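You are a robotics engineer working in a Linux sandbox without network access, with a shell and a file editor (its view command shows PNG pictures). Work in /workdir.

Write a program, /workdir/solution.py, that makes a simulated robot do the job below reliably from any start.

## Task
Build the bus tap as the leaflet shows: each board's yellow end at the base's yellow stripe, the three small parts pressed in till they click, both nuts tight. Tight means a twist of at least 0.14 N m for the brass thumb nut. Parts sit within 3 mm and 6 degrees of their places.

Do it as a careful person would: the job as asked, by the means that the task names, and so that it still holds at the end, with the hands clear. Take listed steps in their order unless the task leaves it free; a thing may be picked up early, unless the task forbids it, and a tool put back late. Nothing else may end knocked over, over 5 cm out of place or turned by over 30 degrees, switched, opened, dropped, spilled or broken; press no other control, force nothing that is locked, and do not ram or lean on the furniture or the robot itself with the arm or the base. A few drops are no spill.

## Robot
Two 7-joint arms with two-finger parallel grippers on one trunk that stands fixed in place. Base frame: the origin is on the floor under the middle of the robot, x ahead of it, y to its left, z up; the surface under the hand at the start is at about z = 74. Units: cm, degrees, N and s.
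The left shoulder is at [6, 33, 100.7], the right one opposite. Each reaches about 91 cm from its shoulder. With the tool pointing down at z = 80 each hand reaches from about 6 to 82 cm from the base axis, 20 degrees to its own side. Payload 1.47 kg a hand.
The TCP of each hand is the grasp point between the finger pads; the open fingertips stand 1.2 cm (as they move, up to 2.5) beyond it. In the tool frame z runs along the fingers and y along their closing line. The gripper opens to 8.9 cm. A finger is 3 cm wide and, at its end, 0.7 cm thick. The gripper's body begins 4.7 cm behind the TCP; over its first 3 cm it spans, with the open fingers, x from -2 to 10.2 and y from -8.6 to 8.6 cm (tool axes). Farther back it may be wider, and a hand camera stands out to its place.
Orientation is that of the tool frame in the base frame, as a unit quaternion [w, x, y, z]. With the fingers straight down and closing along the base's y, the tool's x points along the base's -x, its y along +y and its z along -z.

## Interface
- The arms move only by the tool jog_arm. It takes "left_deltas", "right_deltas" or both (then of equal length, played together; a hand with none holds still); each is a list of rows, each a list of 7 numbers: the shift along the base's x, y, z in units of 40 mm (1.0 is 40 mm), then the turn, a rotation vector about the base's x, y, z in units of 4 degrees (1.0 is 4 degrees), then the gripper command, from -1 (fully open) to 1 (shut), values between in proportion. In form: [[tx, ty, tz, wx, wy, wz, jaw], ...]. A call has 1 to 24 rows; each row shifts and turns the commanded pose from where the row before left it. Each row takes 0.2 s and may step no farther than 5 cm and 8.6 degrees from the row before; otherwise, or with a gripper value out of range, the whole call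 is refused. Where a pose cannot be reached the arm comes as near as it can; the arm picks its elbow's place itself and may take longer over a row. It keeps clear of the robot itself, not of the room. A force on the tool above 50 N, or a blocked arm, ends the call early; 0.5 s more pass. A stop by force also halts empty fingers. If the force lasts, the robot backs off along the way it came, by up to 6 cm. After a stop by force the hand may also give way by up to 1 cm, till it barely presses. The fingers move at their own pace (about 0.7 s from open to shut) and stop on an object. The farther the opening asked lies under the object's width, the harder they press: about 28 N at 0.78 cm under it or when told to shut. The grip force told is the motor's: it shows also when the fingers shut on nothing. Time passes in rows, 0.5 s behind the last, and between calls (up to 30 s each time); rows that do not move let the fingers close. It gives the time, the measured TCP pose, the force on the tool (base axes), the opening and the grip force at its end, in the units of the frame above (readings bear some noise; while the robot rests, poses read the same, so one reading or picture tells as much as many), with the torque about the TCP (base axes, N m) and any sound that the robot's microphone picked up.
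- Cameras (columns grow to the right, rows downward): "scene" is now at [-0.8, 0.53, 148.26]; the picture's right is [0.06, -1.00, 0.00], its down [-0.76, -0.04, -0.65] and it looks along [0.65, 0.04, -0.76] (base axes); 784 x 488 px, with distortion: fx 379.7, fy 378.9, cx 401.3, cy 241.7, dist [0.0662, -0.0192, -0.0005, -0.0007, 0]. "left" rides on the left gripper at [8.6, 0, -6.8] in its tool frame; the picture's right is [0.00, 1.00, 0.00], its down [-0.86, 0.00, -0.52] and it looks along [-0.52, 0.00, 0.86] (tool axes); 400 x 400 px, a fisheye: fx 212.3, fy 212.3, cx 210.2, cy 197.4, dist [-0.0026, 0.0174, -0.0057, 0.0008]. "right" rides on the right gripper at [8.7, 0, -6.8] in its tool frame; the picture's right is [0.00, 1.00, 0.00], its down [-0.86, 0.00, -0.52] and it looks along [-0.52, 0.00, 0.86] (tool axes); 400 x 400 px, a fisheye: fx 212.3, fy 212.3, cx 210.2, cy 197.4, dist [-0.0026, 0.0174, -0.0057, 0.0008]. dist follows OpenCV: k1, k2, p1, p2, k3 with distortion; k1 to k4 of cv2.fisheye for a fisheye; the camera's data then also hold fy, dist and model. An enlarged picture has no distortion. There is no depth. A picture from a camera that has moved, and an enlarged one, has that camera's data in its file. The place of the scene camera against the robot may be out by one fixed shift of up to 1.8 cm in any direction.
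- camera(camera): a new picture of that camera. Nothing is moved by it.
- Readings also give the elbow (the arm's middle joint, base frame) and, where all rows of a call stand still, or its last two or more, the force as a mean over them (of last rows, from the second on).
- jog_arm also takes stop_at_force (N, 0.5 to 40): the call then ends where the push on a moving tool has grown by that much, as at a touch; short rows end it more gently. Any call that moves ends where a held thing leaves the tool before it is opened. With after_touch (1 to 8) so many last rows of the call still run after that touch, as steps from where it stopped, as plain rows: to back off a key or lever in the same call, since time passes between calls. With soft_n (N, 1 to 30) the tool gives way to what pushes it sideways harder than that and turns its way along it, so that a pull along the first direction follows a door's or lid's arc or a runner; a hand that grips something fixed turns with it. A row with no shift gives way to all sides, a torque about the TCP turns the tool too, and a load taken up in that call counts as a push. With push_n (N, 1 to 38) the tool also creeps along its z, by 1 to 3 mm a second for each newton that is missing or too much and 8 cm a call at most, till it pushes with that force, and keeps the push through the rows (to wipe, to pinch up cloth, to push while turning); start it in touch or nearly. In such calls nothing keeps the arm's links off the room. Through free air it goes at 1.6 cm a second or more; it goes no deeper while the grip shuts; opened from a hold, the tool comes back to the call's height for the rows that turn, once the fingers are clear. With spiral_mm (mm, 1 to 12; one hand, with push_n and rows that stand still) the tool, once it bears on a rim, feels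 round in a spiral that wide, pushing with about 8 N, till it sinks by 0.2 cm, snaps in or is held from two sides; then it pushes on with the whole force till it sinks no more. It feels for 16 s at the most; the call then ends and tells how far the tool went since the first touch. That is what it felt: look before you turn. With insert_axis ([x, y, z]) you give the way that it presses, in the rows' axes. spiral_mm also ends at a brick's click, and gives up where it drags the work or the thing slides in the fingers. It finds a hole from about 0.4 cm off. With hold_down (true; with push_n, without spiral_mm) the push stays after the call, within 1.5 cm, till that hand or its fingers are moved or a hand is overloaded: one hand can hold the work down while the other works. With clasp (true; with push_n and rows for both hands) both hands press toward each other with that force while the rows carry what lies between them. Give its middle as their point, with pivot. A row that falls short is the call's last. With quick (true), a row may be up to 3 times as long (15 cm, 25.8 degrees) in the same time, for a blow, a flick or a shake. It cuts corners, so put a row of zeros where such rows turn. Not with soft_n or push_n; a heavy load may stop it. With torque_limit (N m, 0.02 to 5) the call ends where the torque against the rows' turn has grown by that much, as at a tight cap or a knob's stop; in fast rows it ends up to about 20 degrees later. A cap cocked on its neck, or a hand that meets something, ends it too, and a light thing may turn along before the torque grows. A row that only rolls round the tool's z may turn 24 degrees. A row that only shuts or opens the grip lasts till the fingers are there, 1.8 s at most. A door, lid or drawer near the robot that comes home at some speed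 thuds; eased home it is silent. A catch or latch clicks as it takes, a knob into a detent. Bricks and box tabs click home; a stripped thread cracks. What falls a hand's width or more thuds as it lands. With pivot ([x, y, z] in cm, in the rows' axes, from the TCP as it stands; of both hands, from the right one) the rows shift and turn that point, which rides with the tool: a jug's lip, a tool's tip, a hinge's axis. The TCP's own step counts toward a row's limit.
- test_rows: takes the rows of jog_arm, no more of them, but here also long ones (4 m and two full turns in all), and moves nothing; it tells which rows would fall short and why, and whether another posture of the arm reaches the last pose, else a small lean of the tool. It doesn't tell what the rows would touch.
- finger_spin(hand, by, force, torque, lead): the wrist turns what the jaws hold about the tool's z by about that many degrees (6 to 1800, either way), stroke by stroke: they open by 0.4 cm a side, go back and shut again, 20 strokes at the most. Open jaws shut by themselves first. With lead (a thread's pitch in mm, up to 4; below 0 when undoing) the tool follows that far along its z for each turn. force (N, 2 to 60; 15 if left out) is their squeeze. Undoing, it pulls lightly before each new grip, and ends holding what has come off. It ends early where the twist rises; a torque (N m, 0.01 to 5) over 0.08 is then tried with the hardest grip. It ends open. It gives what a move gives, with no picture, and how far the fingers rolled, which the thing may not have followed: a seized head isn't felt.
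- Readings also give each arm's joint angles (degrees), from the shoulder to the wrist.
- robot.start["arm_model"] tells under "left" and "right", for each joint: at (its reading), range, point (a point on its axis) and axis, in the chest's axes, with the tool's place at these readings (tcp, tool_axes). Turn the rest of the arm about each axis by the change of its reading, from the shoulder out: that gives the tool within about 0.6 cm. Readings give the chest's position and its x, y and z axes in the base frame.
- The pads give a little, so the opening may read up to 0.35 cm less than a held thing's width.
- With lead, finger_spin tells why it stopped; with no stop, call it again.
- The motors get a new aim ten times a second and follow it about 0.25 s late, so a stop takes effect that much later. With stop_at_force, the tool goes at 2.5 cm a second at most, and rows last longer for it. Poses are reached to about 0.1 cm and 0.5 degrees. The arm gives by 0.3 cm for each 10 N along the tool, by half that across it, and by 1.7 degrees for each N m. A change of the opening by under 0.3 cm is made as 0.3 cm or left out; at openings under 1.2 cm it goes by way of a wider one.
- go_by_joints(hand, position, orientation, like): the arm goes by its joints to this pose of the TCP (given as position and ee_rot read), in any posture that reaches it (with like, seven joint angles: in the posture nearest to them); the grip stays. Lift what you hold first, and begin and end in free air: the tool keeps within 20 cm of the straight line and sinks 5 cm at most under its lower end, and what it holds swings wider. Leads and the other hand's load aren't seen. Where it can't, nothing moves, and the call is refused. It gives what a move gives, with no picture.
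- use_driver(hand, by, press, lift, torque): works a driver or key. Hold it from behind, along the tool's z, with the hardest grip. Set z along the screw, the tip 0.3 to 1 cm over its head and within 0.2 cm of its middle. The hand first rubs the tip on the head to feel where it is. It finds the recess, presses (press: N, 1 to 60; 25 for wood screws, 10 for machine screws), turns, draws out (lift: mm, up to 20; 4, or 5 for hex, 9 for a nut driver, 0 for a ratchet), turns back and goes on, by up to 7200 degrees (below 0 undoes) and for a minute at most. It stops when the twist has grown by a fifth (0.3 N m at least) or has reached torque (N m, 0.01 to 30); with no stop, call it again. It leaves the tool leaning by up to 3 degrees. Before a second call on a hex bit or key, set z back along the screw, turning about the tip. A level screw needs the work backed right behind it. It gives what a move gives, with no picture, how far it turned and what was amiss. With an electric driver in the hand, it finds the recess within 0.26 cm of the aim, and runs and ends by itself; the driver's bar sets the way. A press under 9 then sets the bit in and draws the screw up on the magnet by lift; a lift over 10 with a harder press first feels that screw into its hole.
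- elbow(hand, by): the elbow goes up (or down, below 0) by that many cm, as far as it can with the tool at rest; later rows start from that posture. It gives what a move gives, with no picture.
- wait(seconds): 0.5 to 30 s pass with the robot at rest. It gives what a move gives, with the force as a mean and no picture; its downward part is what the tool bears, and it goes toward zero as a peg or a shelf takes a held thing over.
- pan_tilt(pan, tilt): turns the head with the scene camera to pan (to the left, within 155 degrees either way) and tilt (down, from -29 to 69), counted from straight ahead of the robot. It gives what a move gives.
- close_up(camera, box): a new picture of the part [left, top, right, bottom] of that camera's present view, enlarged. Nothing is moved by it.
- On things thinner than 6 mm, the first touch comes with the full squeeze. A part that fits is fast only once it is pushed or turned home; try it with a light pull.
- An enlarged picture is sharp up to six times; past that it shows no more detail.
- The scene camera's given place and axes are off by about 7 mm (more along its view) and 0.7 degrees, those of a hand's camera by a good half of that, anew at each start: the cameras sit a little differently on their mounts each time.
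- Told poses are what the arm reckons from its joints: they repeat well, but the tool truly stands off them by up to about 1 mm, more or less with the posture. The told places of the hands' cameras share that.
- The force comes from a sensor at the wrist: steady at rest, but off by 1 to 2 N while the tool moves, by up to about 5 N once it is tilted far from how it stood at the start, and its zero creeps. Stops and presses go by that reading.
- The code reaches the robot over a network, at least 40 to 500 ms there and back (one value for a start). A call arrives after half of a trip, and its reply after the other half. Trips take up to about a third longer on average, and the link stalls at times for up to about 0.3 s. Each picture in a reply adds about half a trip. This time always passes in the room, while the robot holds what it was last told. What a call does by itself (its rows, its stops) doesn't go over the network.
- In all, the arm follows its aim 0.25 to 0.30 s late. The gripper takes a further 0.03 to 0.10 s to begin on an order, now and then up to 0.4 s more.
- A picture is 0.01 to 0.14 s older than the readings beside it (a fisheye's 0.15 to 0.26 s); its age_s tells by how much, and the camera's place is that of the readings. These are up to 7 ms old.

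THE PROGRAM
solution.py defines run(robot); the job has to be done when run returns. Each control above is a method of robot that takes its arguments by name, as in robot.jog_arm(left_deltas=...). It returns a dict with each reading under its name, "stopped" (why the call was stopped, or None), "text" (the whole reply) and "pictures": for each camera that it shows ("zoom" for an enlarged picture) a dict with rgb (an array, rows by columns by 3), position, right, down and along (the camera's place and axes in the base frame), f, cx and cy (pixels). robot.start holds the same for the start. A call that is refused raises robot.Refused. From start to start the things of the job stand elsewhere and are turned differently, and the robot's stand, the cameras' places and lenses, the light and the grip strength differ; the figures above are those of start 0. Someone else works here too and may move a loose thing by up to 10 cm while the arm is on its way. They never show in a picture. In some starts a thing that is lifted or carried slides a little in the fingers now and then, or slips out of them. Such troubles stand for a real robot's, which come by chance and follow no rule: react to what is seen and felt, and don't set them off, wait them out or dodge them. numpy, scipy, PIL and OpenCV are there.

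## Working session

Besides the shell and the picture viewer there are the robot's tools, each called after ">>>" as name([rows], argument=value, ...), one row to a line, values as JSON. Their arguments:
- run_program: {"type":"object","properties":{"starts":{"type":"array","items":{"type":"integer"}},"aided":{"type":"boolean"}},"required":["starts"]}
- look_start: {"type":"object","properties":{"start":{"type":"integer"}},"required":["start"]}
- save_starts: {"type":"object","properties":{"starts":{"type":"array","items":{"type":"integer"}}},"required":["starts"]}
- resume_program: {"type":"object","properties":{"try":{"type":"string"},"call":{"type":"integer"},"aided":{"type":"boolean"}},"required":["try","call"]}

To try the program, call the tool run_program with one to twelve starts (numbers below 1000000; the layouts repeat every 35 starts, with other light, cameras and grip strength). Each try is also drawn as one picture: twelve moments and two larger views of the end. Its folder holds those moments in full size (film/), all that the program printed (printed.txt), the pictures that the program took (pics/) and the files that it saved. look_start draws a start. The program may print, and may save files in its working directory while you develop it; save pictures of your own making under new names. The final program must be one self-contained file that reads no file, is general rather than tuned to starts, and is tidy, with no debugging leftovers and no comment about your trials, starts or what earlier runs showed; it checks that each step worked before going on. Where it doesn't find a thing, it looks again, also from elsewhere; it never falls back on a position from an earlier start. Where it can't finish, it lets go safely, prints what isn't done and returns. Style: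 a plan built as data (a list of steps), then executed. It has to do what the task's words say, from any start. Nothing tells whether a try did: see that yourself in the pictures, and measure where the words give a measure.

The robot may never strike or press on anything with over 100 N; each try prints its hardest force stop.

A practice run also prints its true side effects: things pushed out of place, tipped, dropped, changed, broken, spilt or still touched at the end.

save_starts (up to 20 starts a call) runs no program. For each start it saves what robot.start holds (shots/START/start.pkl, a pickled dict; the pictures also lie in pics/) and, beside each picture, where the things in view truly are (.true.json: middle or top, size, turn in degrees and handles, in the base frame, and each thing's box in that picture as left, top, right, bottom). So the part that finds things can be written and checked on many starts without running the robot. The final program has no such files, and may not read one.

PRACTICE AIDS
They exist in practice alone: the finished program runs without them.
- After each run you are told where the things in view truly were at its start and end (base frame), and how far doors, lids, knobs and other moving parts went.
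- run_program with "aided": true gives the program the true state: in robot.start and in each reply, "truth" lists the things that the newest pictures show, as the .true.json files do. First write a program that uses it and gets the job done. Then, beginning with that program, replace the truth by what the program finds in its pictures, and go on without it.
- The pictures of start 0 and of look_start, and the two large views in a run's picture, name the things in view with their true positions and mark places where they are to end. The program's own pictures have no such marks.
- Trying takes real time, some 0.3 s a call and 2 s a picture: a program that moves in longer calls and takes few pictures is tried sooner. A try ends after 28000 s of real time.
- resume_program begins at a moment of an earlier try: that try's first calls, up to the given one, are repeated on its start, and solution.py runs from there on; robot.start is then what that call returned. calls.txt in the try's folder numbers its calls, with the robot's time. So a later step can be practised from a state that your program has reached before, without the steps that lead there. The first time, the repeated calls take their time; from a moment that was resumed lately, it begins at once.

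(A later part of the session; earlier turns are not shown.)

View /tmp/g.png

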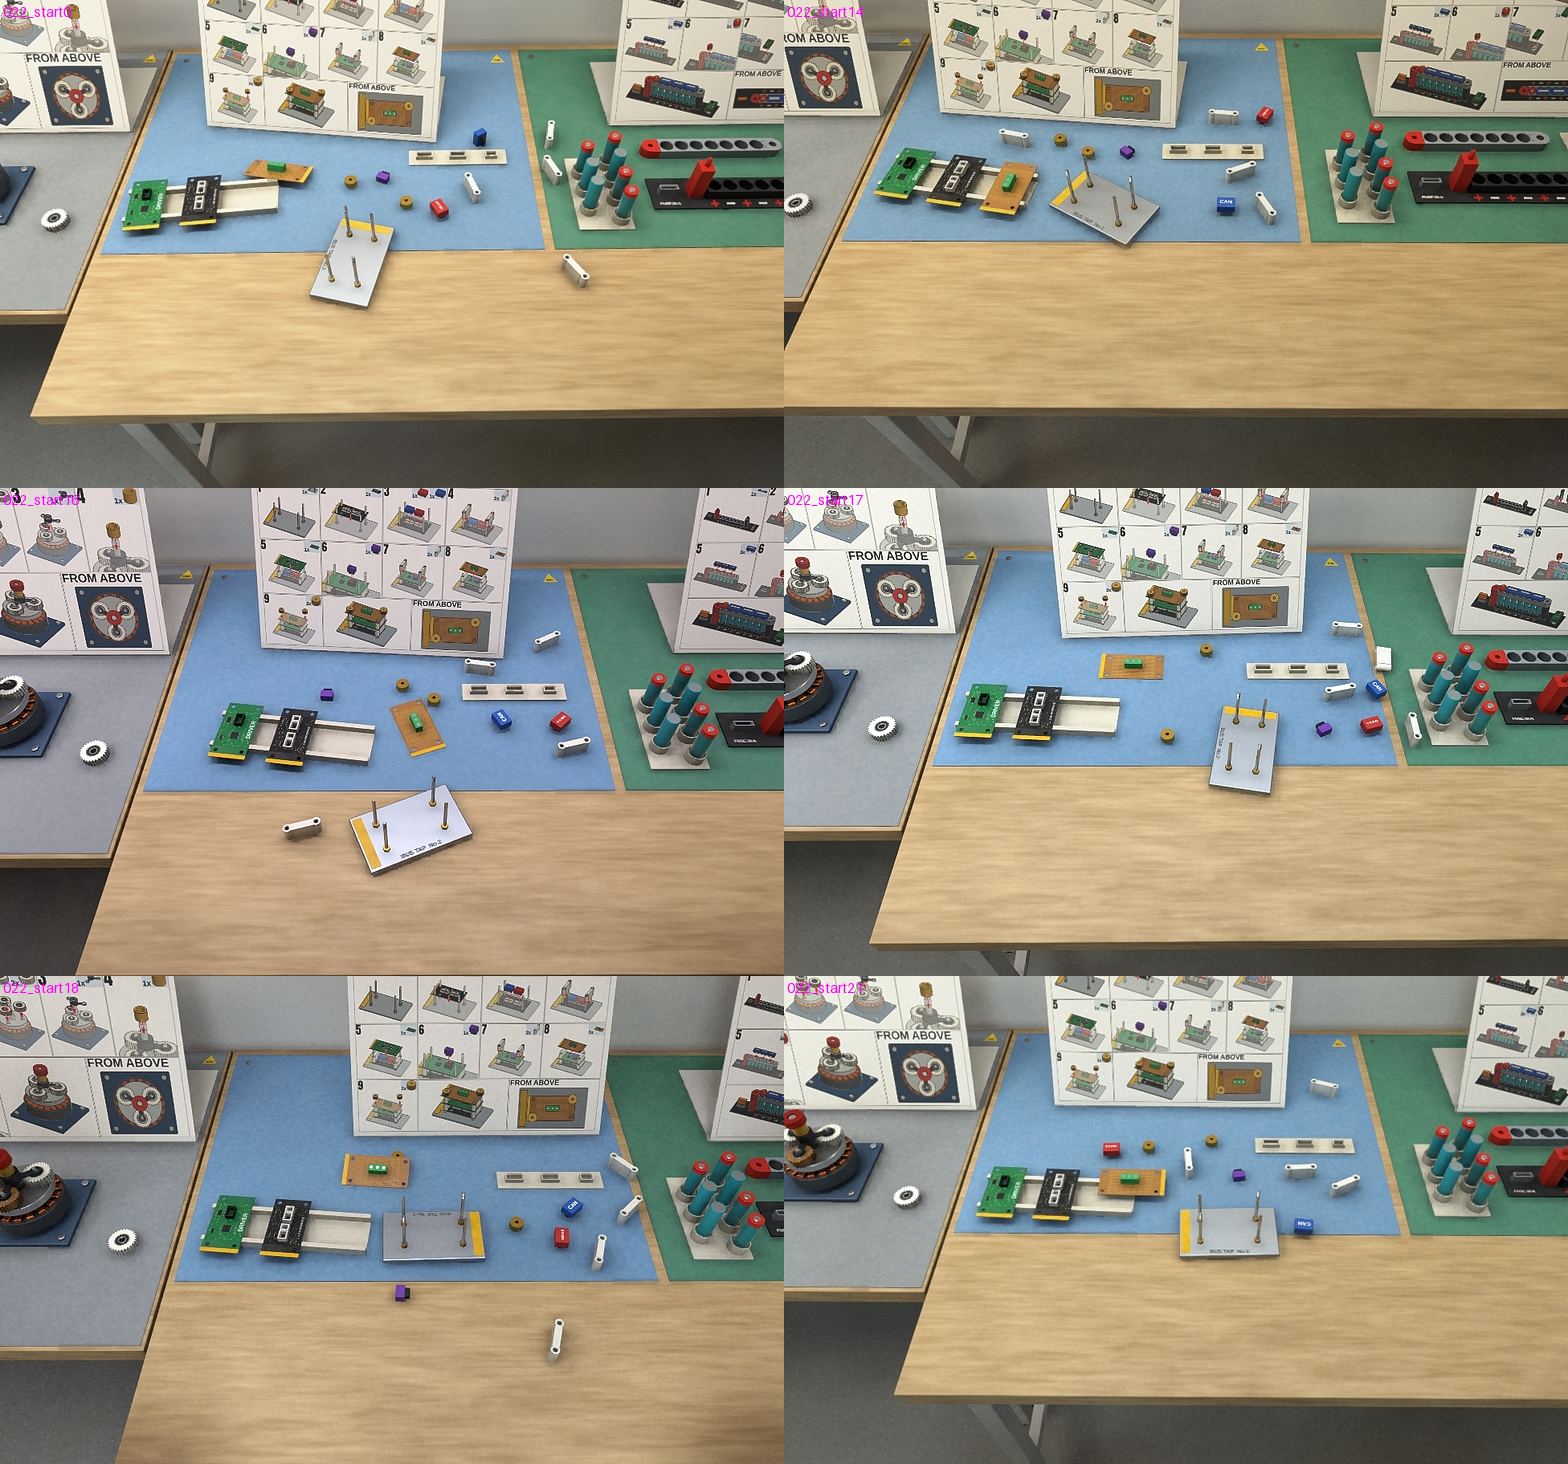

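View /tmp/g2.png

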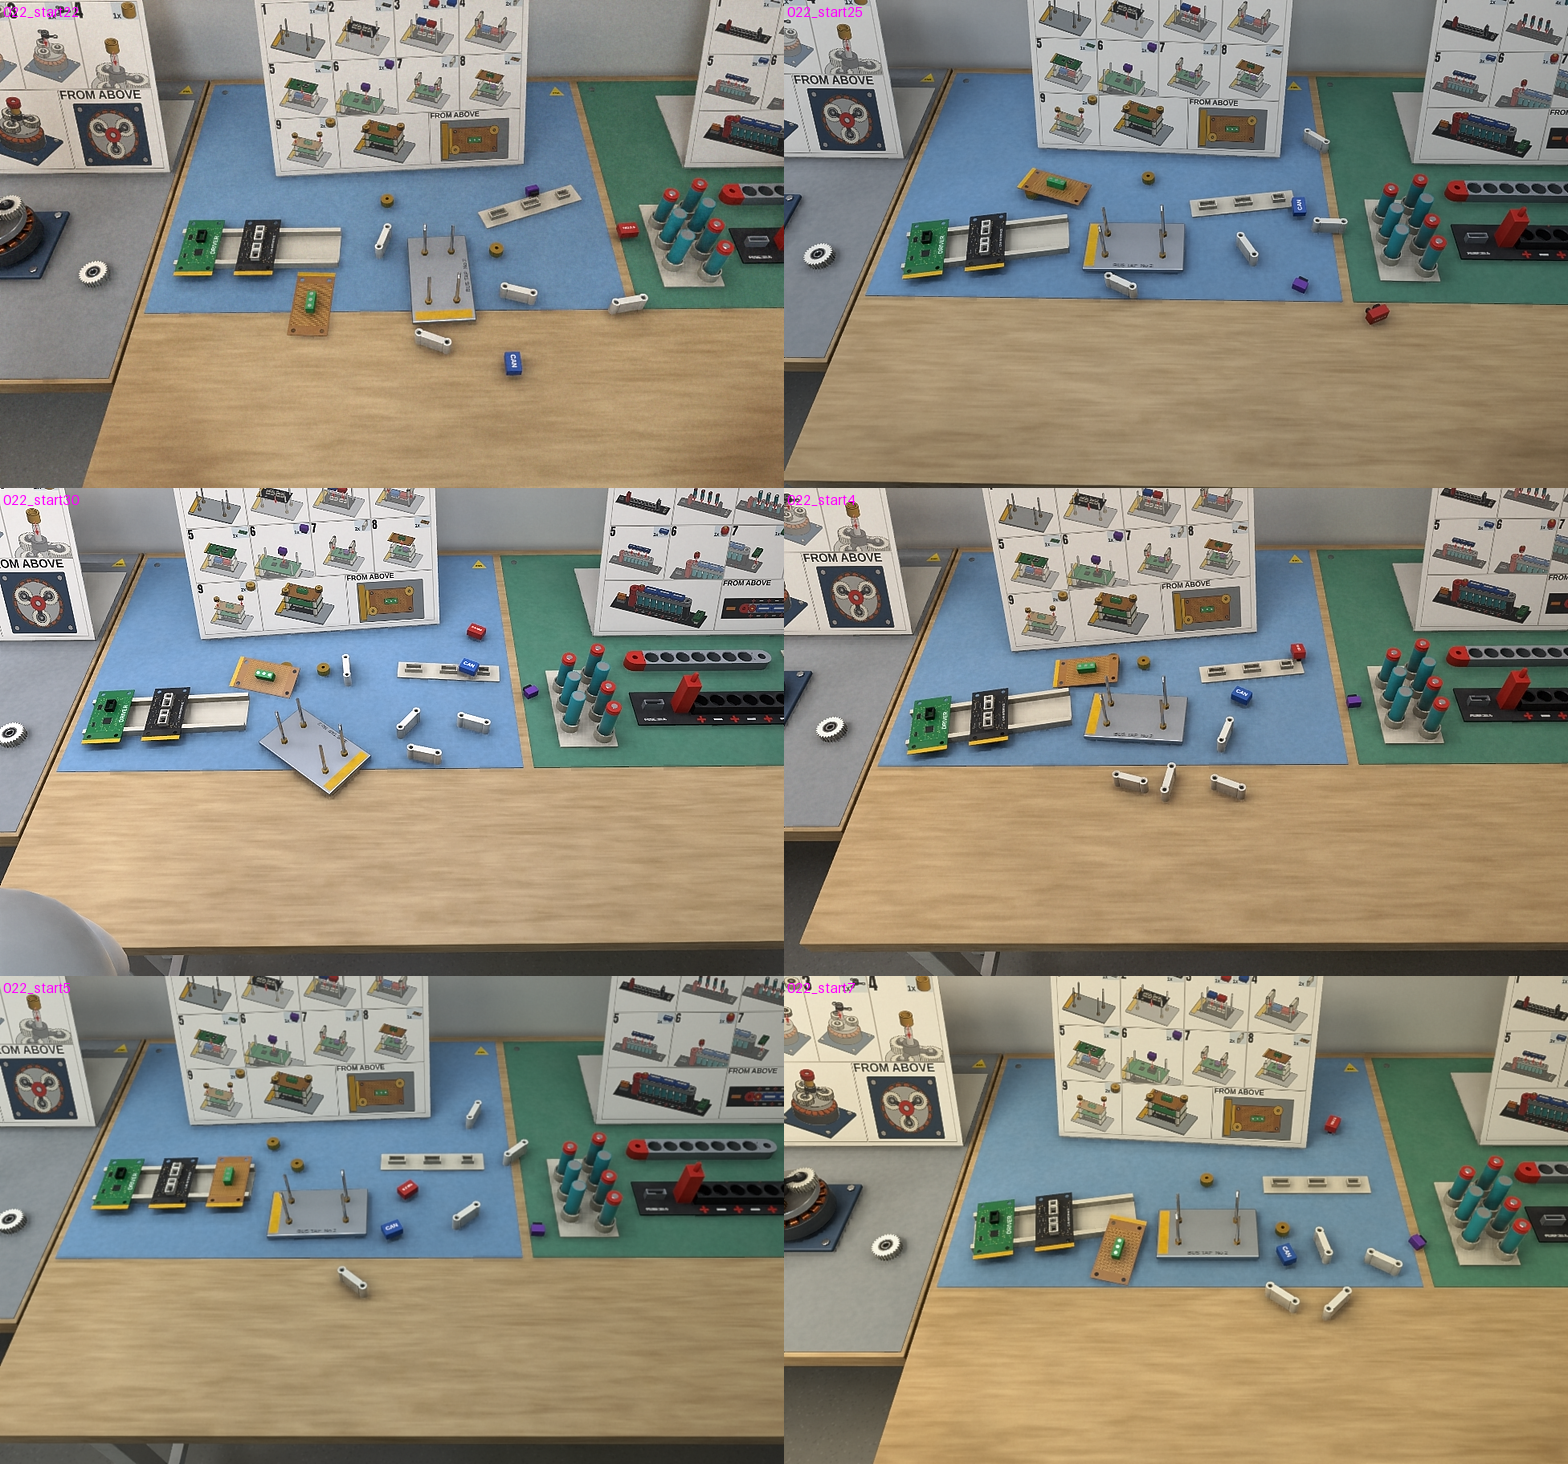

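```bash
cd /workdir; wc -l src/* dev/*.py; cat src/a_geometry.py src/b_shape.py src/c_parts.py
```

```text
   82 src/a_geometry.py
  125 src/b_shape.py
  151 src/c_parts.py
  253 src/d_vision.py
  146 dev/geo.py
   14 dev/grid.py
   40 dev/lib0.py
  106 dev/lib1.py
   26 dev/off.py
   15 dev/t1.py
  958 total
"""Builds the bus tap: three boards, three plugs, four spacers and two nuts on a base.

Things are found by colour in the head camera and then measured by fitting their
edges in enlarged hand-camera pictures.  Lengths are in cm and angles in degrees;
a pose is a 4 x 4 matrix in the robot's base frame.
"""
import itertools
from dataclasses import dataclass, field

import cv2
import numpy as np
from scipy import ndimage
from scipy.spatial.transform import Rotation

X, Y, Z = np.eye(3)


class Trouble(Exception):
    """A step did not work out."""


# ---------------------------------------------------------------- poses

def frame(rotation=None, place=(0, 0, 0)):
    pose = np.eye(4)
    if rotation is not None:
        pose[:3, :3] = rotation
    pose[:3, 3] = place
    return pose


def shift(x=0.0, y=0.0, z=0.0):
    return frame(place=(x, y, z))


def turn(axis, degrees):
    return frame(cv2.Rodrigues(np.asarray(axis, float) * np.radians(degrees))[0])


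def inverse(pose):
    return frame(pose[:3, :3].T, -pose[:3, :3].T @ pose[:3, 3])


def apply(pose, points):
    return np.asarray(points, float) @ pose[:3, :3].T + pose[:3, 3]


def nudge(step):
    """The pose of a small rotation vector (radians) and a shift."""
    return frame(cv2.Rodrigues(np.array(step[:3], float))[0], step[3:])


def as_step(pose):
    return np.r_[Rotation.from_matrix(pose[:3, :3]).as_rotvec(), pose[:3, 3]]


def gap(a, b):
    """The distance and the angle between two poses."""
    step = as_step(inverse(a) @ b)
    return np.linalg.norm(step[3:]), np.degrees(np.linalg.norm(step[:3]))


def unit(vectors):
    vectors = np.asarray(vectors, float)
    return vectors / (np.linalg.norm(vectors, axis=-1, keepdims=True) + 1e-12)


def swing(a, b):
    """The smallest turn that takes direction a to direction b."""
    a, b = unit(a), unit(b)
    axis = np.cross(a, b)
    if np.linalg.norm(axis) < 1e-6:
        axis = np.cross(a, Y if abs(a[0]) > 0.9 else X)
    return turn(unit(axis), np.degrees(np.arccos(np.clip(a @ b, -1, 1))))


def turned_in_place(rotation, pose, centre=None):
    """The pose turned about a point (its own origin by default), in base axes."""
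    centre = pose[:3, 3] if centre is None else centre
    return shift(*centre) @ rotation @ shift(*-centre) @ pose


# ---------------------------------------------------------------- shapes

def oblong(x0, x1, y0, y1):
    return np.array([[x0, y0], [x1, y0], [x1, y1], [x0, y1]], float)


def ring(x, y, radius, sides=24, start=0.0):
    angles = np.radians(start) + np.arange(sides) * 2 * np.pi / sides
    return np.column_stack([x + radius * np.cos(angles), y + radius * np.sin(angles)])


class Shape:
    """A rigid thing: convex solids, sample points on its edges, and coloured spots."""

    PLANES = 10

    def __init__(self, step=0.2):
        self.step = step
        self.edges = np.zeros((0, 14))     # point, tangent, two face normals, rounding, smooth
        self.planes = np.zeros((0, self.PLANES, 4))
        self.corners = np.zeros((0, 3))
        self.spots = np.zeros((0, 6))      # point, normal
        self.colours = np.zeros(0, "U8")

    def edge(self, a, b, one, two, rounding=0.0, smooth=False):
        a, b = np.asarray(a, float), np.asarray(b, float)
        count = max(1, int(np.linalg.norm(b - a) / self.step + 0.37))
        points = a + (np.arange(count)[:, None] + 0.5) / count * (b - a)
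        rest = np.tile(np.r_[unit(b - a), one, two, rounding, smooth], (count, 1))
        self.edges = np.vstack([self.edges, np.hstack([points, rest])])

    def mark(self, outline, z, side=1):
        """An outline drawn on a face that looks up (or down, with side -1)."""
        for a, b in zip(outline, np.roll(outline, -1, 0)):
            self.edge([*a, z], [*b, z], side * Z, side * Z)

    def solid(self, outline, z0, z1):
        """A prism that hides what lies behind it."""
        outline = outline[::-(-len(outline) // (self.PLANES - 2))]
        sides = np.roll(outline, -1, 0) - outline
        normals = unit(sides[:, ::-1] * [1, -1])
        planes = np.tile([0, 0, 1, z1], (self.PLANES, 1)).astype(float)
        planes[1] = [0, 0, -1, -z0]
        planes[2:2 + len(outline), :2] = normals
        planes[2:2 + len(outline), 2] = 0
        planes[2:2 + len(outline), 3] = (normals * outline).sum(1)
        self.planes = np.concatenate([self.planes, planes[None]])
        self.corners = np.vstack([self.corners, [[*p, z] for p in outline for z in (z0, z1)]])

    def prism(self, outline, z0, z1, rounding=0.0, top=True, foot=True):
        """A solid prism with its edges; one of many sides counts as a cylinder."""
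        sides = np.roll(outline, -1, 0) - outline
        normals = np.column_stack([unit(sides[:, ::-1] * [1, -1]), np.zeros(len(outline))])
        before = np.roll(normals, 1, 0)
        inward = (normals + before) / (1 + (normals * before).sum(1, keepdims=True))
        core = outline - rounding * inward[:, :2]
        low, high = z0 + rounding, z1 - rounding
        self.solid(outline - 0.4 * rounding * inward[:, :2], z0 + 0.4 * rounding, z1 - 0.4 * rounding)
        for a, b, normal, other in zip(core, np.roll(core, -1, 0), normals, before):
            self.edge([*a, low], [*a, high], normal, other, rounding, len(outline) > 8)
            if top:
                self.edge([*a, high], [*b, high], normal, Z, rounding)
            if foot:
                self.edge([*a, low], [*b, low], normal, -Z, rounding)

    def paint(self, colour, xs, ys, zs, normal):
        """Spots of a colour on a grid, on a face with that normal."""
        spots = [[*p, *normal] for p in itertools.product(xs, ys, zs)]
        self.spots = np.vstack([self.spots, spots])
        self.colours = np.r_[self.colours, [colour] * len(spots)]

    def paint_box(self, colour, low, high, count=3):
        spans = [np.linspace(a + 0.15, b - 0.15, count) for a, b in zip(low, high)]
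        for axis, (side, level) in itertools.product(range(3), ((-1, low), (1, high))):
            grid = [[level[axis]] if k == axis else spans[k] for k in range(3)]
            self.paint(colour, *grid, side * np.eye(3)[axis])

    def moved(self, pose):
        other, rotation = Shape(self.step), frame(pose[:3, :3])
        other.edges = np.hstack([apply(pose, self.edges[:, :3]),
                                 *(apply(rotation, self.edges[:, k:k + 3]) for k in (3, 6, 9)),
                                 self.edges[:, 12:]])
        normals = apply(rotation, self.planes[..., :3])
        other.planes = np.dstack([normals, self.planes[..., 3] + normals @ pose[:3, 3]])
        other.corners = apply(pose, self.corners)
        other.spots = np.hstack([apply(pose, self.spots[:, :3]), apply(rotation, self.spots[:, 3:])])
        other.colours = self.colours
        return other

    def __add__(self, other):
        both = Shape(self.step)
        for name in ("edges", "planes", "corners", "spots", "colours"):
            setattr(both, name, np.concatenate([getattr(self, name), getattr(other, name)]))
        return both

    def hides(self, points, eye, margin=-0.015):
        """Which points lie behind a solid (grown by the margin), seen from the eye."""
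        normals = self.planes[..., :3].reshape(-1, 3).T
        size = (len(points), *self.planes.shape[:2])
        room = self.planes[..., 3] + margin - (points @ normals).reshape(size)
        rate = ((eye - points) @ normals).reshape(size) + 1e-9
        enter = np.where(rate < 0, room / rate, 0).max(2, initial=0)
        leave = np.where(rate > 0, room / rate, 1).min(2, initial=1)
        return (enter < leave).any(1)

    def depth(self, points):
        """How far points lie inside the solids (negative outside)."""
        room = self.planes[..., 3] - np.einsum("nk,spk->nsp", points, self.planes[..., :3])
        return room.min(2).max(1, initial=-99)

    def outline(self, eye):
        """The edge points that the eye sees, and their tangents."""
        edges = self.edges
        sight = unit(eye - edges[:, :3])
        one, two = (sight * edges[:, 6:9]).sum(1), (sight * edges[:, 9:12]).sum(1)
        rim = (one > 0) != (two > 0)
        shown = rim | ((np.minimum(one, two) > 0.15) & (edges[:, 13] == 0))
        edges, rim, one, two = edges[shown], rim[shown], one[shown], two[shown]
        outward = unit(np.where(rim, abs(two), 1)[:, None] * edges[:, 6:9]
                       + np.where(rim, abs(one), 1)[:, None] * edges[:, 9:12])
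        points = edges[:, :3] + edges[:, 12:13] * outward
        seen = ~self.hides(points, eye)
        return points[seen], edges[seen, 3:6]


# ---------------------------------------------------------------- the kit

PLATE, STANDOFF, BOARD, SPACER = 1.0, 0.6, 0.16, 2.4      # thicknesses and heights
POST_X, POST_Y = 4.3, 2.0
TALL_POST, SHORT_POST = 7.0, 6.4
POSTS = list(itertools.product((-POST_X, POST_X), (-POST_Y, POST_Y)))
SOCKET_TOP = 0.98                                         # over a board's underside

# The lettering on a module reads from its long nose to its short one.
LETTERING = {
    "red": """......###..##.##..#.###..###.......
              ......##....#.#...#.##..#..##......
              ......#.#...###...#..####...#......
              ......#.#...###...#.#.####.##......
              ......##.....#....#..##..###.......""",
    "blue": """........###......#....#....#.......
               ......#######...###...##...#.......
               ......##...##..####...###..#.......
               ......##.......####...###..#.......
               ......##.......##.##..######.......
               ......##......######..#..###.......
               ......##...##.#######.#..###.......
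               .......#####..##...##.#...##.......
               ........###........................""",
}


def base_shape():
    """The origin lies on the plate, between the posts; the yellow stripe is at -x."""
    shape = Shape(0.25)
    shape.solid(oblong(-7.45, 7.45, -4.45, 4.45), -PLATE, 0)
    shape.mark(oblong(-7.33, 7.33, -4.34, 4.34), 0)
    shape.mark(oblong(-7.31, -5.78, -3.99, 3.99), 0)
    for x, y in POSTS:
        top, taper, tip = (TALL_POST, 0.1, 0.154) if x * y > 0 else (SHORT_POST, 0.4, 0.09)
        shape.prism(ring(x, y, 0.517, 6, 30), 0, STANDOFF)
        shape.prism(ring(x, y, 0.238, 16), STANDOFF, top - taper, top=False, foot=False)
        shape.mark(ring(x, y, tip, 8), top)
    shape.paint("yellow", [-6.9, -6.2], np.linspace(-3.6, 3.6, 10), [0], Z)
    shape.paint("grey", np.linspace(-3, 6.8, 6), np.linspace(-3, 3.9, 5), [0], Z)
    return shape


def board_shape(colour):
    """The origin lies on the underside, between the holes; the yellow end is at -x."""
    shape = Shape(0.2)
    shape.prism(oblong(-5.62, 5.0, -2.8, 2.8), 0, BOARD)
    shape.edge([-4.97, -2.8, BOARD], [-4.97, 2.8, BOARD], Z, Z)
    for x, y in POSTS:
        shape.mark(ring(x, y, 0.315, 12), BOARD)
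    shape.paint("yellow", [-5.3], np.linspace(-2.5, 2.5, 12), [BOARD], Z)
    shape.paint(colour, [-4.6, -3.6, 3.7, 4.6], [-1.2, -0.4, 0.4, 1.2], [BOARD], Z)
    shape.paint(colour, np.linspace(-3, 3, 6), [-2.55, 2.55], [BOARD], Z)
    if colour == "dark":
        for x in (-1.79, 1.62):
            shape.prism(oblong(x - 1.42, x + 1.47, -0.64, 0.64), BOARD, SOCKET_TOP, foot=False)
            shape.mark(oblong(x - 1.28, x + 0.15, -0.5, 0.5), SOCKET_TOP)
            shape.mark(oblong(x + 0.47, x + 1.33, -0.5, 0.5), SOCKET_TOP)
            shape.paint("white", x + np.linspace(-1.3, 1.3, 4), [-0.55, 0.55], [SOCKET_TOP], Z)
    elif colour == "green":
        shape.prism(oblong(0.43, 2.55, -0.64, 0.64), BOARD, SOCKET_TOP)
        shape.mark(oblong(0.57, 2.41, -0.5, 0.5), SOCKET_TOP)
        shape.paint("dark", np.linspace(0.6, 2.4, 4), [-0.45, 0.45], [SOCKET_TOP], Z)
    else:
        shape.prism(oblong(-1.48, 1.48, -0.56, 0.56), BOARD, 1.5)
        for x in (-1, 0, 1):
            shape.mark(ring(x, 0, 0.26, 8), 1.5)
        shape.paint("green", np.linspace(-1.3, 1.3, 6), [-0.4, 0.4], [1.5], Z)
    return shape


def plug_shape(colour, length, width, noses):
    shape = Shape(length / 22)
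    low, high = [-length / 2, -width / 2, -0.3], [length / 2, width / 2, 1.0]
    shape.prism(oblong(low[0], high[0], low[1], high[1]), -0.3, 1.0, rounding=0.06)
    shape.paint_box(colour, low, high)
    for x0, x1 in noses:
        shape.prism(oblong(x0, x1, -0.36, 0.36), -1.0, -0.3, top=False, rounding=0.03)
        shape.paint_box("dark", [x0, -0.36, -1.0], [x1, 0.36, -0.3], 2)
    return shape


def spacer_shape():
    shape = Shape(0.15)
    top = SPACER / 2
    for y in (-POST_Y, POST_Y):
        shape.prism(ring(0, y, 0.59), -top, top)
        for side in (-1, 1):
            shape.mark(ring(0, y, 0.428, 12), side * top, side)
            shape.paint("dark", [-0.1, 0.1], [y - 0.1, y + 0.1], [side * top], side * Z)
    shape.prism(oblong(-0.47, 0.47, -1.55, 1.55), -top, top, rounding=0.05)
    edges = shape.edges
    shape.edges = edges[(abs(abs(edges[:, 1]) - 1.5) > 0.11) | (abs(edges[:, 0]) > 0.38)]
    shape.paint_box("white", [-0.47, -1.4, -top], [0.47, 1.4, top], 4)
    return shape


def nut_shape():
    shape = Shape(0.15)
    shape.prism(ring(0, 0, 1.03), -0.7, 0.7)
    for side in (-1, 1):
        shape.mark(ring(0, 0, 0.28, 12), 0.7 * side, side)
        shape.paint("brass", [-0.55, 0.55], [-0.55, 0, 0.55], [0.7 * side], side * Z)
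        shape.paint("dark", [-0.06, 0.06], [-0.06, 0.06], [0.7 * side], side * Z)
    for x, y in ring(0, 0, 1.03, 8):
        shape.paint("brass", [x], [y], [0.3], unit([x, y, 0]))
    return shape


@dataclass(eq=False)
class Kind:
    """A kind of part."""
    name: str
    shape: Shape
    colour: str                      # what it is noticed by
    rests: tuple = (Z,)              # which of its axes may point up when it lies about
    twins: tuple = (np.eye(4),)      # turns that leave it looking the same
    grips: tuple = ()                # (closing axis, low corner, high corner) of what pads may hold

    def __post_init__(self):
        self.size = np.ptp(self.shape.corners, axis=0).max()

    def height(self, up):
        """How high its origin is when it rests with that axis up."""
        return -(self.shape.corners @ up).min()


def plug_kind(name, colour, length, width, noses, twins=(np.eye(4),)):
    low, high = [-length / 2, -width / 2, -0.3], [length / 2, width / 2, 1.0]
    return Kind(name, plug_shape(colour, length, width, noses), colour, (Z, Y, -Y, X, -X, -Z), twins,
                ((Y, low, high), (X, low, high), (Z, [*low[:2], -1.0], high)))


EDGES = (Y, [-3.0, -2.8, 0], [3.0, 2.8, BOARD])
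TERMINAL = ([-1.48, -0.56, BOARD], [1.48, 0.56, 1.5])
MODULE_NOSES = ((-1.1, -0.04), (0.62, 1.17))
HALF_TURNS = tuple(turn(axis, 180) for axis in (X, Y, Z))

BASE = Kind("base", base_shape(), "yellow")
BLACK = Kind("black board", board_shape("dark"), "yellow", grips=(EDGES,))
GREEN = Kind("green board", board_shape("green"), "green", grips=(EDGES,))
BROWN = Kind("brown board", board_shape("brown"), "green", grips=((Y, *TERMINAL), (X, *TERMINAL)))
BLUE = plug_kind("blue module", "blue", 2.8, 2.0, MODULE_NOSES)
RED = plug_kind("red module", "red", 2.8, 2.0, MODULE_NOSES)
PURPLE = plug_kind("purple plug", "purple", 2.0, 1.3, ((-0.72, 0.72),), (np.eye(4), turn(Z, 180)))
BAR = Kind("spacer", spacer_shape(), "white", (Z, X), (np.eye(4), *HALF_TURNS),
           ((X, [-0.47, -1.5, -1.2], [0.47, 1.5, 1.2]), (Y, [-0.2, -2.59, -1.2], [0.2, 2.59, 1.2])))
NUT = Kind("nut", nut_shape(), "brass", (Z, X), (np.eye(4), turn(X, 180)),
           ((Y, [-0.3, -1.03, -0.7], [0.3, 1.03, 0.7]),))
```

```bash
cd /workdir; cat src/d_vision.py
```

```text
# ---------------------------------------------------------------- vision

# hue, how far it may be off, least saturation
HUES = {"red": (1, 14, 0.45), "blue": (221, 12, 0.5), "purple": (272, 26, 0.33),
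        "yellow": (44, 10, 0.47), "brass": (43, 12, 0.47), "brown": (29, 11, 0.47),
        "green": (134, 17, 0.3), "teal": (185, 13, 0.45)}
BINS = 8


def ramp(value, low, high):
    return np.clip((value - low) / (high - low), 0, 1)


def orthonormal(matrix):
    left, _, right = np.linalg.svd(matrix)
    return left @ right


def told_pose(picture):
    axes = np.column_stack([picture["right"], picture["down"], picture["along"]])
    return frame(orthonormal(axes), picture["position"])


class View:
    """An undistorted picture, with the pose of its camera and what stood in its way."""

    def __init__(self, rgb, focal, centre, told, correction, screen=None, level=None):
        self.rgb, self.focal, self.centre = rgb, focal, np.asarray(centre, float)
        self.told, self.correction, self.screen = told, correction, screen
        self.size = np.array(rgb.shape[1::-1])
        self.smooth = cv2.GaussianBlur(rgb.astype(np.float32), (0, 0), 0.7)
        self.hsv = cv2.cvtColor(self.smooth / 255, cv2.COLOR_RGB2HSV)
        self.level = level or float(np.percentile(self.hsv[::4, ::4, 2], 70))
        self.tints = {}

    @property
    def pose(self):
        return self.told @ self.correction

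    @property
    def eye(self):
        return self.pose[:3, 3]

    def project(self, points):
        local = apply(inverse(self.pose), points)
        return self.centre + self.focal * local[..., :2] / np.maximum(local[..., 2:], 0.1)

    def on_level(self, pixels, z):
        """Where the rays through these pixels meet the height z."""
        flat = (np.asarray(pixels, float) - self.centre) / self.focal
        rays = np.concatenate([flat, np.ones_like(flat[..., :1])], -1) @ self.pose[:3, :3].T
        return self.eye + rays * (z - self.eye[2]) / np.minimum(rays[..., 2:], -0.05)

    def scale(self, point):
        """Pixels per cm at that point."""
        return self.focal / max(apply(inverse(self.pose), point)[2], 1.0)

    def inside(self, pixels, margin=0):
        return ((pixels >= margin) & (pixels <= self.size - 1 - margin)).all(-1)

    def patch(self, point, radius, scale):
        """The part round a point, resampled to that many pixels per cm."""
        factor, half = scale / self.scale(point), int(radius * scale)
        offset = half - factor * self.project(point)
        rgb = cv2.GaussianBlur(self.rgb, (0, 0), 0.4 / factor) if factor < 0.8 else self.rgb
        rgb = cv2.warpAffine(rgb, np.c_[factor * np.eye(2), offset], (2 * half + 1, 2 * half + 1),
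                             borderMode=cv2.BORDER_REPLICATE)
        return View(rgb, self.focal * factor, self.centre * factor + offset, self.told,
                    self.correction, self.screen, self.level)

    def tint(self, colour):
        """For each pixel, from 0 to 1, how well it has that colour."""
        if colour not in self.tints:
            hue, saturation, value = np.moveaxis(self.hsv, -1, 0)
            value = value / self.level
            if colour == "dark":
                match = ramp(value, 0.62, 0.42) * ramp(saturation * value, 0.3, 0.2)
            elif colour == "white":
                match = ramp(saturation, 0.27, 0.18) * ramp(value, 0.7, 0.95)
            elif colour == "grey":
                match = ramp(saturation, 0.27, 0.18) * ramp(value, 0.3, 0.45)
            else:
                middle, width, least = HUES[colour]
                match = (ramp(abs((hue - middle + 180) % 360 - 180), 1.3 * width, 0.7 * width)
                         * ramp(saturation, least - 0.05, least + 0.05) * ramp(value, 0.08, 0.16))
            self.tints[colour] = match.astype(np.float32)
        return self.tints[colour]

    def sample(self, image, pixels):
        pixels = np.atleast_2d(pixels).astype(np.float32)
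        grid = pixels if pixels.ndim == 3 else pixels[None]
        values = cv2.remap(image, grid[..., 0], grid[..., 1], cv2.INTER_LINEAR,
                           borderMode=cv2.BORDER_REPLICATE)
        return values if pixels.ndim == 3 else values[0]

    def sees(self, points, pixels, margin=3):
        seen = self.inside(pixels, margin)
        if self.screen is not None and seen.any():
            seen[seen] = ~self.screen.hides(points[seen], self.eye, 0.06)
        return seen

    def outline(self, shape, pose):
        """A shape's visible edge points (its own frame), their pixels and the normals there."""
        points, tangents = shape.outline(apply(inverse(pose), self.eye))
        world = apply(pose, points)
        pixels = self.project(world)
        along = self.project(apply(pose, points + 0.01 * tangents)) - pixels
        seen = self.sees(world, pixels) & (np.linalg.norm(along, axis=1) > 0.002 * self.scale(pose[:3, 3]))
        return points[seen], pixels[seen], unit(along[seen, ::-1] * [1, -1])

    def spots(self, shape, pose):
        """The pixels, colours and weights of a shape's visible spots; each colour weighs alike."""
        eye, points = apply(inverse(pose), self.eye), shape.spots[:, :3]
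        facing = (unit(eye - points) * shape.spots[:, 3:]).sum(1)
        world = apply(pose, points)
        pixels = self.project(world)
        seen = (facing > 0.25) & ~shape.hides(points, eye, -0.04) & self.sees(world, pixels, 0)
        colours, weights = shape.colours[seen], facing[seen] ** 2
        for colour in set(colours):
            weights[colours == colour] /= max(weights[colours == colour].sum(), 2.0)
        return pixels[seen], colours, weights / max(weights.sum(), 1e-6)


class Match:
    """A shape's edge points, each paired with the nearest clear edge in a view."""

    def __init__(self, view, shape, pose, reach):
        self.view = view
        self.points, pixels, self.normals = view.outline(shape, pose)
        self.offsets = self.weights = np.zeros(len(pixels))
        if len(pixels):
            self.offsets, strength = self.nearest_edges(pixels, reach)
            self.weights = np.minimum(strength / 20, 1)
        self.found = pixels + self.offsets[:, None] * self.normals

    def nearest_edges(self, pixels, reach):
        steps = np.arange(-int(reach) - 2, int(reach) + 2.1)
        lines = pixels[:, None] + steps[:, None] * self.normals[:, None]
        aside = 1.2 * (self.normals[:, ::-1] * [1, -1])[:, None]
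        profile = sum(self.view.sample(self.view.smooth, lines + k * aside) for k in (-1, 0, 1)) / 3
        slope = np.linalg.norm(profile[:, 2:] - profile[:, :-2], axis=2) / 2
        before, here, after = slope[:, :-2], slope[:, 1:-1], slope[:, 2:]
        peaks = (here >= before) & (here > after) & (here > 3)
        merit = peaks * np.sqrt(here) * np.exp(-2 * (steps[2:-2] / reach) ** 2)
        best = np.arange(len(pixels)), merit.argmax(1)
        a, b, c = before[best], here[best], after[best]
        offsets = steps[2:-2][best[1]] + 0.5 * (a - c) / np.minimum(a - 2 * b + c, -1e-6)
        return np.where(peaks[best], offsets, reach), b * peaks[best]

    def misses(self, pose):
        """The pixel errors at a pose, and their slopes for nudges of the part and the camera."""
        view = self.view
        relative = inverse(view.pose) @ pose
        local = apply(relative, self.points)
        flat = local[:, :2] / local[:, 2:]
        errors = ((self.found - view.centre - view.focal * flat) * self.normals).sum(1)
        pull = view.focal / local[:, 2:] * np.c_[self.normals, -(self.normals * flat).sum(1)]
        own = pull @ relative[:3, :3]
        return errors, np.c_[np.cross(self.points, own), own], -np.c_[np.cross(local, pull), pull]


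def leeway(pose, place=(9, 9, 9), angle=(60, 60, 60), axes=np.eye(3)):
    """A belief in a pose, within so many cm along and degrees about the given axes."""
    change = np.kron(np.eye(2), axes.T @ pose[:3, :3])
    return pose, change.T @ np.diag(np.r_[np.radians(angle), place] ** -2.0) @ change


def fit(shape, pose, views, belief=None, reach=0.3):
    """Refine a pose, which is right to within the reach (cm), by the edges in the views."""
    expected, firmness = belief or leeway(pose, (1, 1, 1), (20, 20, 20))
    scales = [view.scale(pose[:3, 3]) for view in views]
    for share in (1, 0.7, 0.45, 0.3, 0.15, 0):
        reaches = [max(2.5, share * reach * scale) for scale in scales]
        matches = [Match(view, shape, pose, pixels) for view, pixels in zip(views, reaches)]
        for softness in (0.6, 0.4, 0.25):
            normal, push = firmness.copy(), -firmness @ as_step(inverse(expected) @ pose)
            for match, pixels in zip(matches, reaches):
                errors, slopes, _ = match.misses(pose)
                weights = 0.5 * match.weights / (1 + (errors / (softness * pixels)) ** 2)
                normal += slopes.T @ (slopes * weights[:, None])
                push += slopes.T @ (errors * weights)
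            pose = pose @ nudge(np.linalg.solve(normal, push))
    return pose


def support(shape, pose, views, slack=1.2):
    """How well, from 0 to 1, the views bear out a shape's edges and its colours at a pose."""
    edges, colours = [], []
    for view in views:
        match = Match(view, shape, pose, 3 * slack)
        pixels, names, weights = view.spots(shape, pose)
        if len(match.points) < 12 or not len(pixels):
            return 0.0, 0.0
        edges.append(np.mean(ramp(match.weights, 0.1, 0.3) / (1 + (match.offsets / slack) ** 4)))
        colours.append(sum(view.sample(view.tint(name), pixels[names == name]) @ weights[names == name]
                           for name in set(names)))
    return float(np.mean(edges)), float(np.mean(colours))


def edge_maps(view):
    """For each direction, how clear an edge that way lies at or beside each pixel."""
    dx, dy = (cv2.Sobel(view.smooth, cv2.CV_32F, *order) / 8 for order in ((1, 0), (0, 1)))
    xx, xy, yy = (dx * dx).sum(2), (dx * dy).sum(2), (dy * dy).sum(2)
    clear, angle = ramp(np.sqrt(xx + yy), 3, 18), 0.5 * np.arctan2(2 * xy, xx - yy)
    maps = [(clear * np.cos(angle - np.pi * k / BINS) ** 6).astype(np.float32) for k in range(BINS)]
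    return [0.5 * (image + cv2.dilate(image, np.ones((3, 3), np.uint8))) for image in maps]


def slide(view, shape, poses, spread):
    """Slide each pose level, by up to the spread, to where it matches best; the best first."""
    centre, size = poses[0][:3, 3], np.linalg.norm(shape.corners, axis=1).max()
    scale = np.clip(24 / size, 5.5, 16)
    patch = view.patch(centre, size + spread + 1.5, scale)
    reach, names = int(np.ceil(spread * scale)), sorted(set(shape.colours))
    maps = np.pad(np.stack(edge_maps(patch) + [patch.tint(name) for name in names]),
                  ((0, 0), (reach, reach), (reach, reach)))
    windows = np.lib.stride_tricks.sliding_window_view(maps, (2 * reach + 1,) * 2, (1, 2))
    results = []
    for pose in poses:
        _, pixels, normals = patch.outline(shape, pose)
        dots, colours, weights = patch.spots(shape, pose)
        if len(pixels) < 12 or not len(dots):
            continue
        stride = 1 + len(pixels) // 120
        pixels, normals = pixels[::stride], normals[::stride]
        bins = np.rint(np.arctan2(normals[:, 1], normals[:, 0]) * BINS / np.pi).astype(int) % BINS
        layers = np.r_[bins, BINS + np.searchsorted(names, colours)]
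        columns, rows = np.rint(np.vstack([pixels, dots])).astype(int).T
        weights = np.r_[np.full(len(bins), 0.6 / len(bins)), 0.4 * weights].astype(np.float32)
        score = np.tensordot(weights, windows[layers, rows, columns], 1)
        offset = np.array(np.unravel_index(score.argmax(), score.shape)[::-1]) - reach
        moved = pose.copy()
        moved[:3, 3] = patch.on_level(patch.project(pose[:3, 3]) + offset, pose[2, 3])
        results.append((float(score.max()), moved))
    return sorted(results, key=lambda result: -result[0])


def lettering(kind, pose, views):
    """How much better a module's top reads the right way round than the wrong way."""
    rows = np.array([[letter == "#" for letter in row] for row in LETTERING[kind.colour].split()], float)
    rows = np.pad(rows, ((2, 2), (0, 0)))
    down, across = (np.indices(rows.shape) - (np.array(rows.shape)[:, None, None] - 1) / 2) * 0.08
    points = apply(pose, np.dstack([across, -down, np.ones_like(down)]))
    lead = 0.0
    for view in views:
        if unit(view.eye - pose[:3, 3]) @ pose[:3, 2] > 0.3:
            seen = view.sample(view.smooth, view.project(points)).min(2)
            ways = [np.corrcoef(seen.ravel() + 1e-6 * across.ravel(), way.ravel())[0, 1]
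                    for way in (rows, rows[::-1, ::-1])]
            lead += ways[0] - ways[1]
    return lead
```

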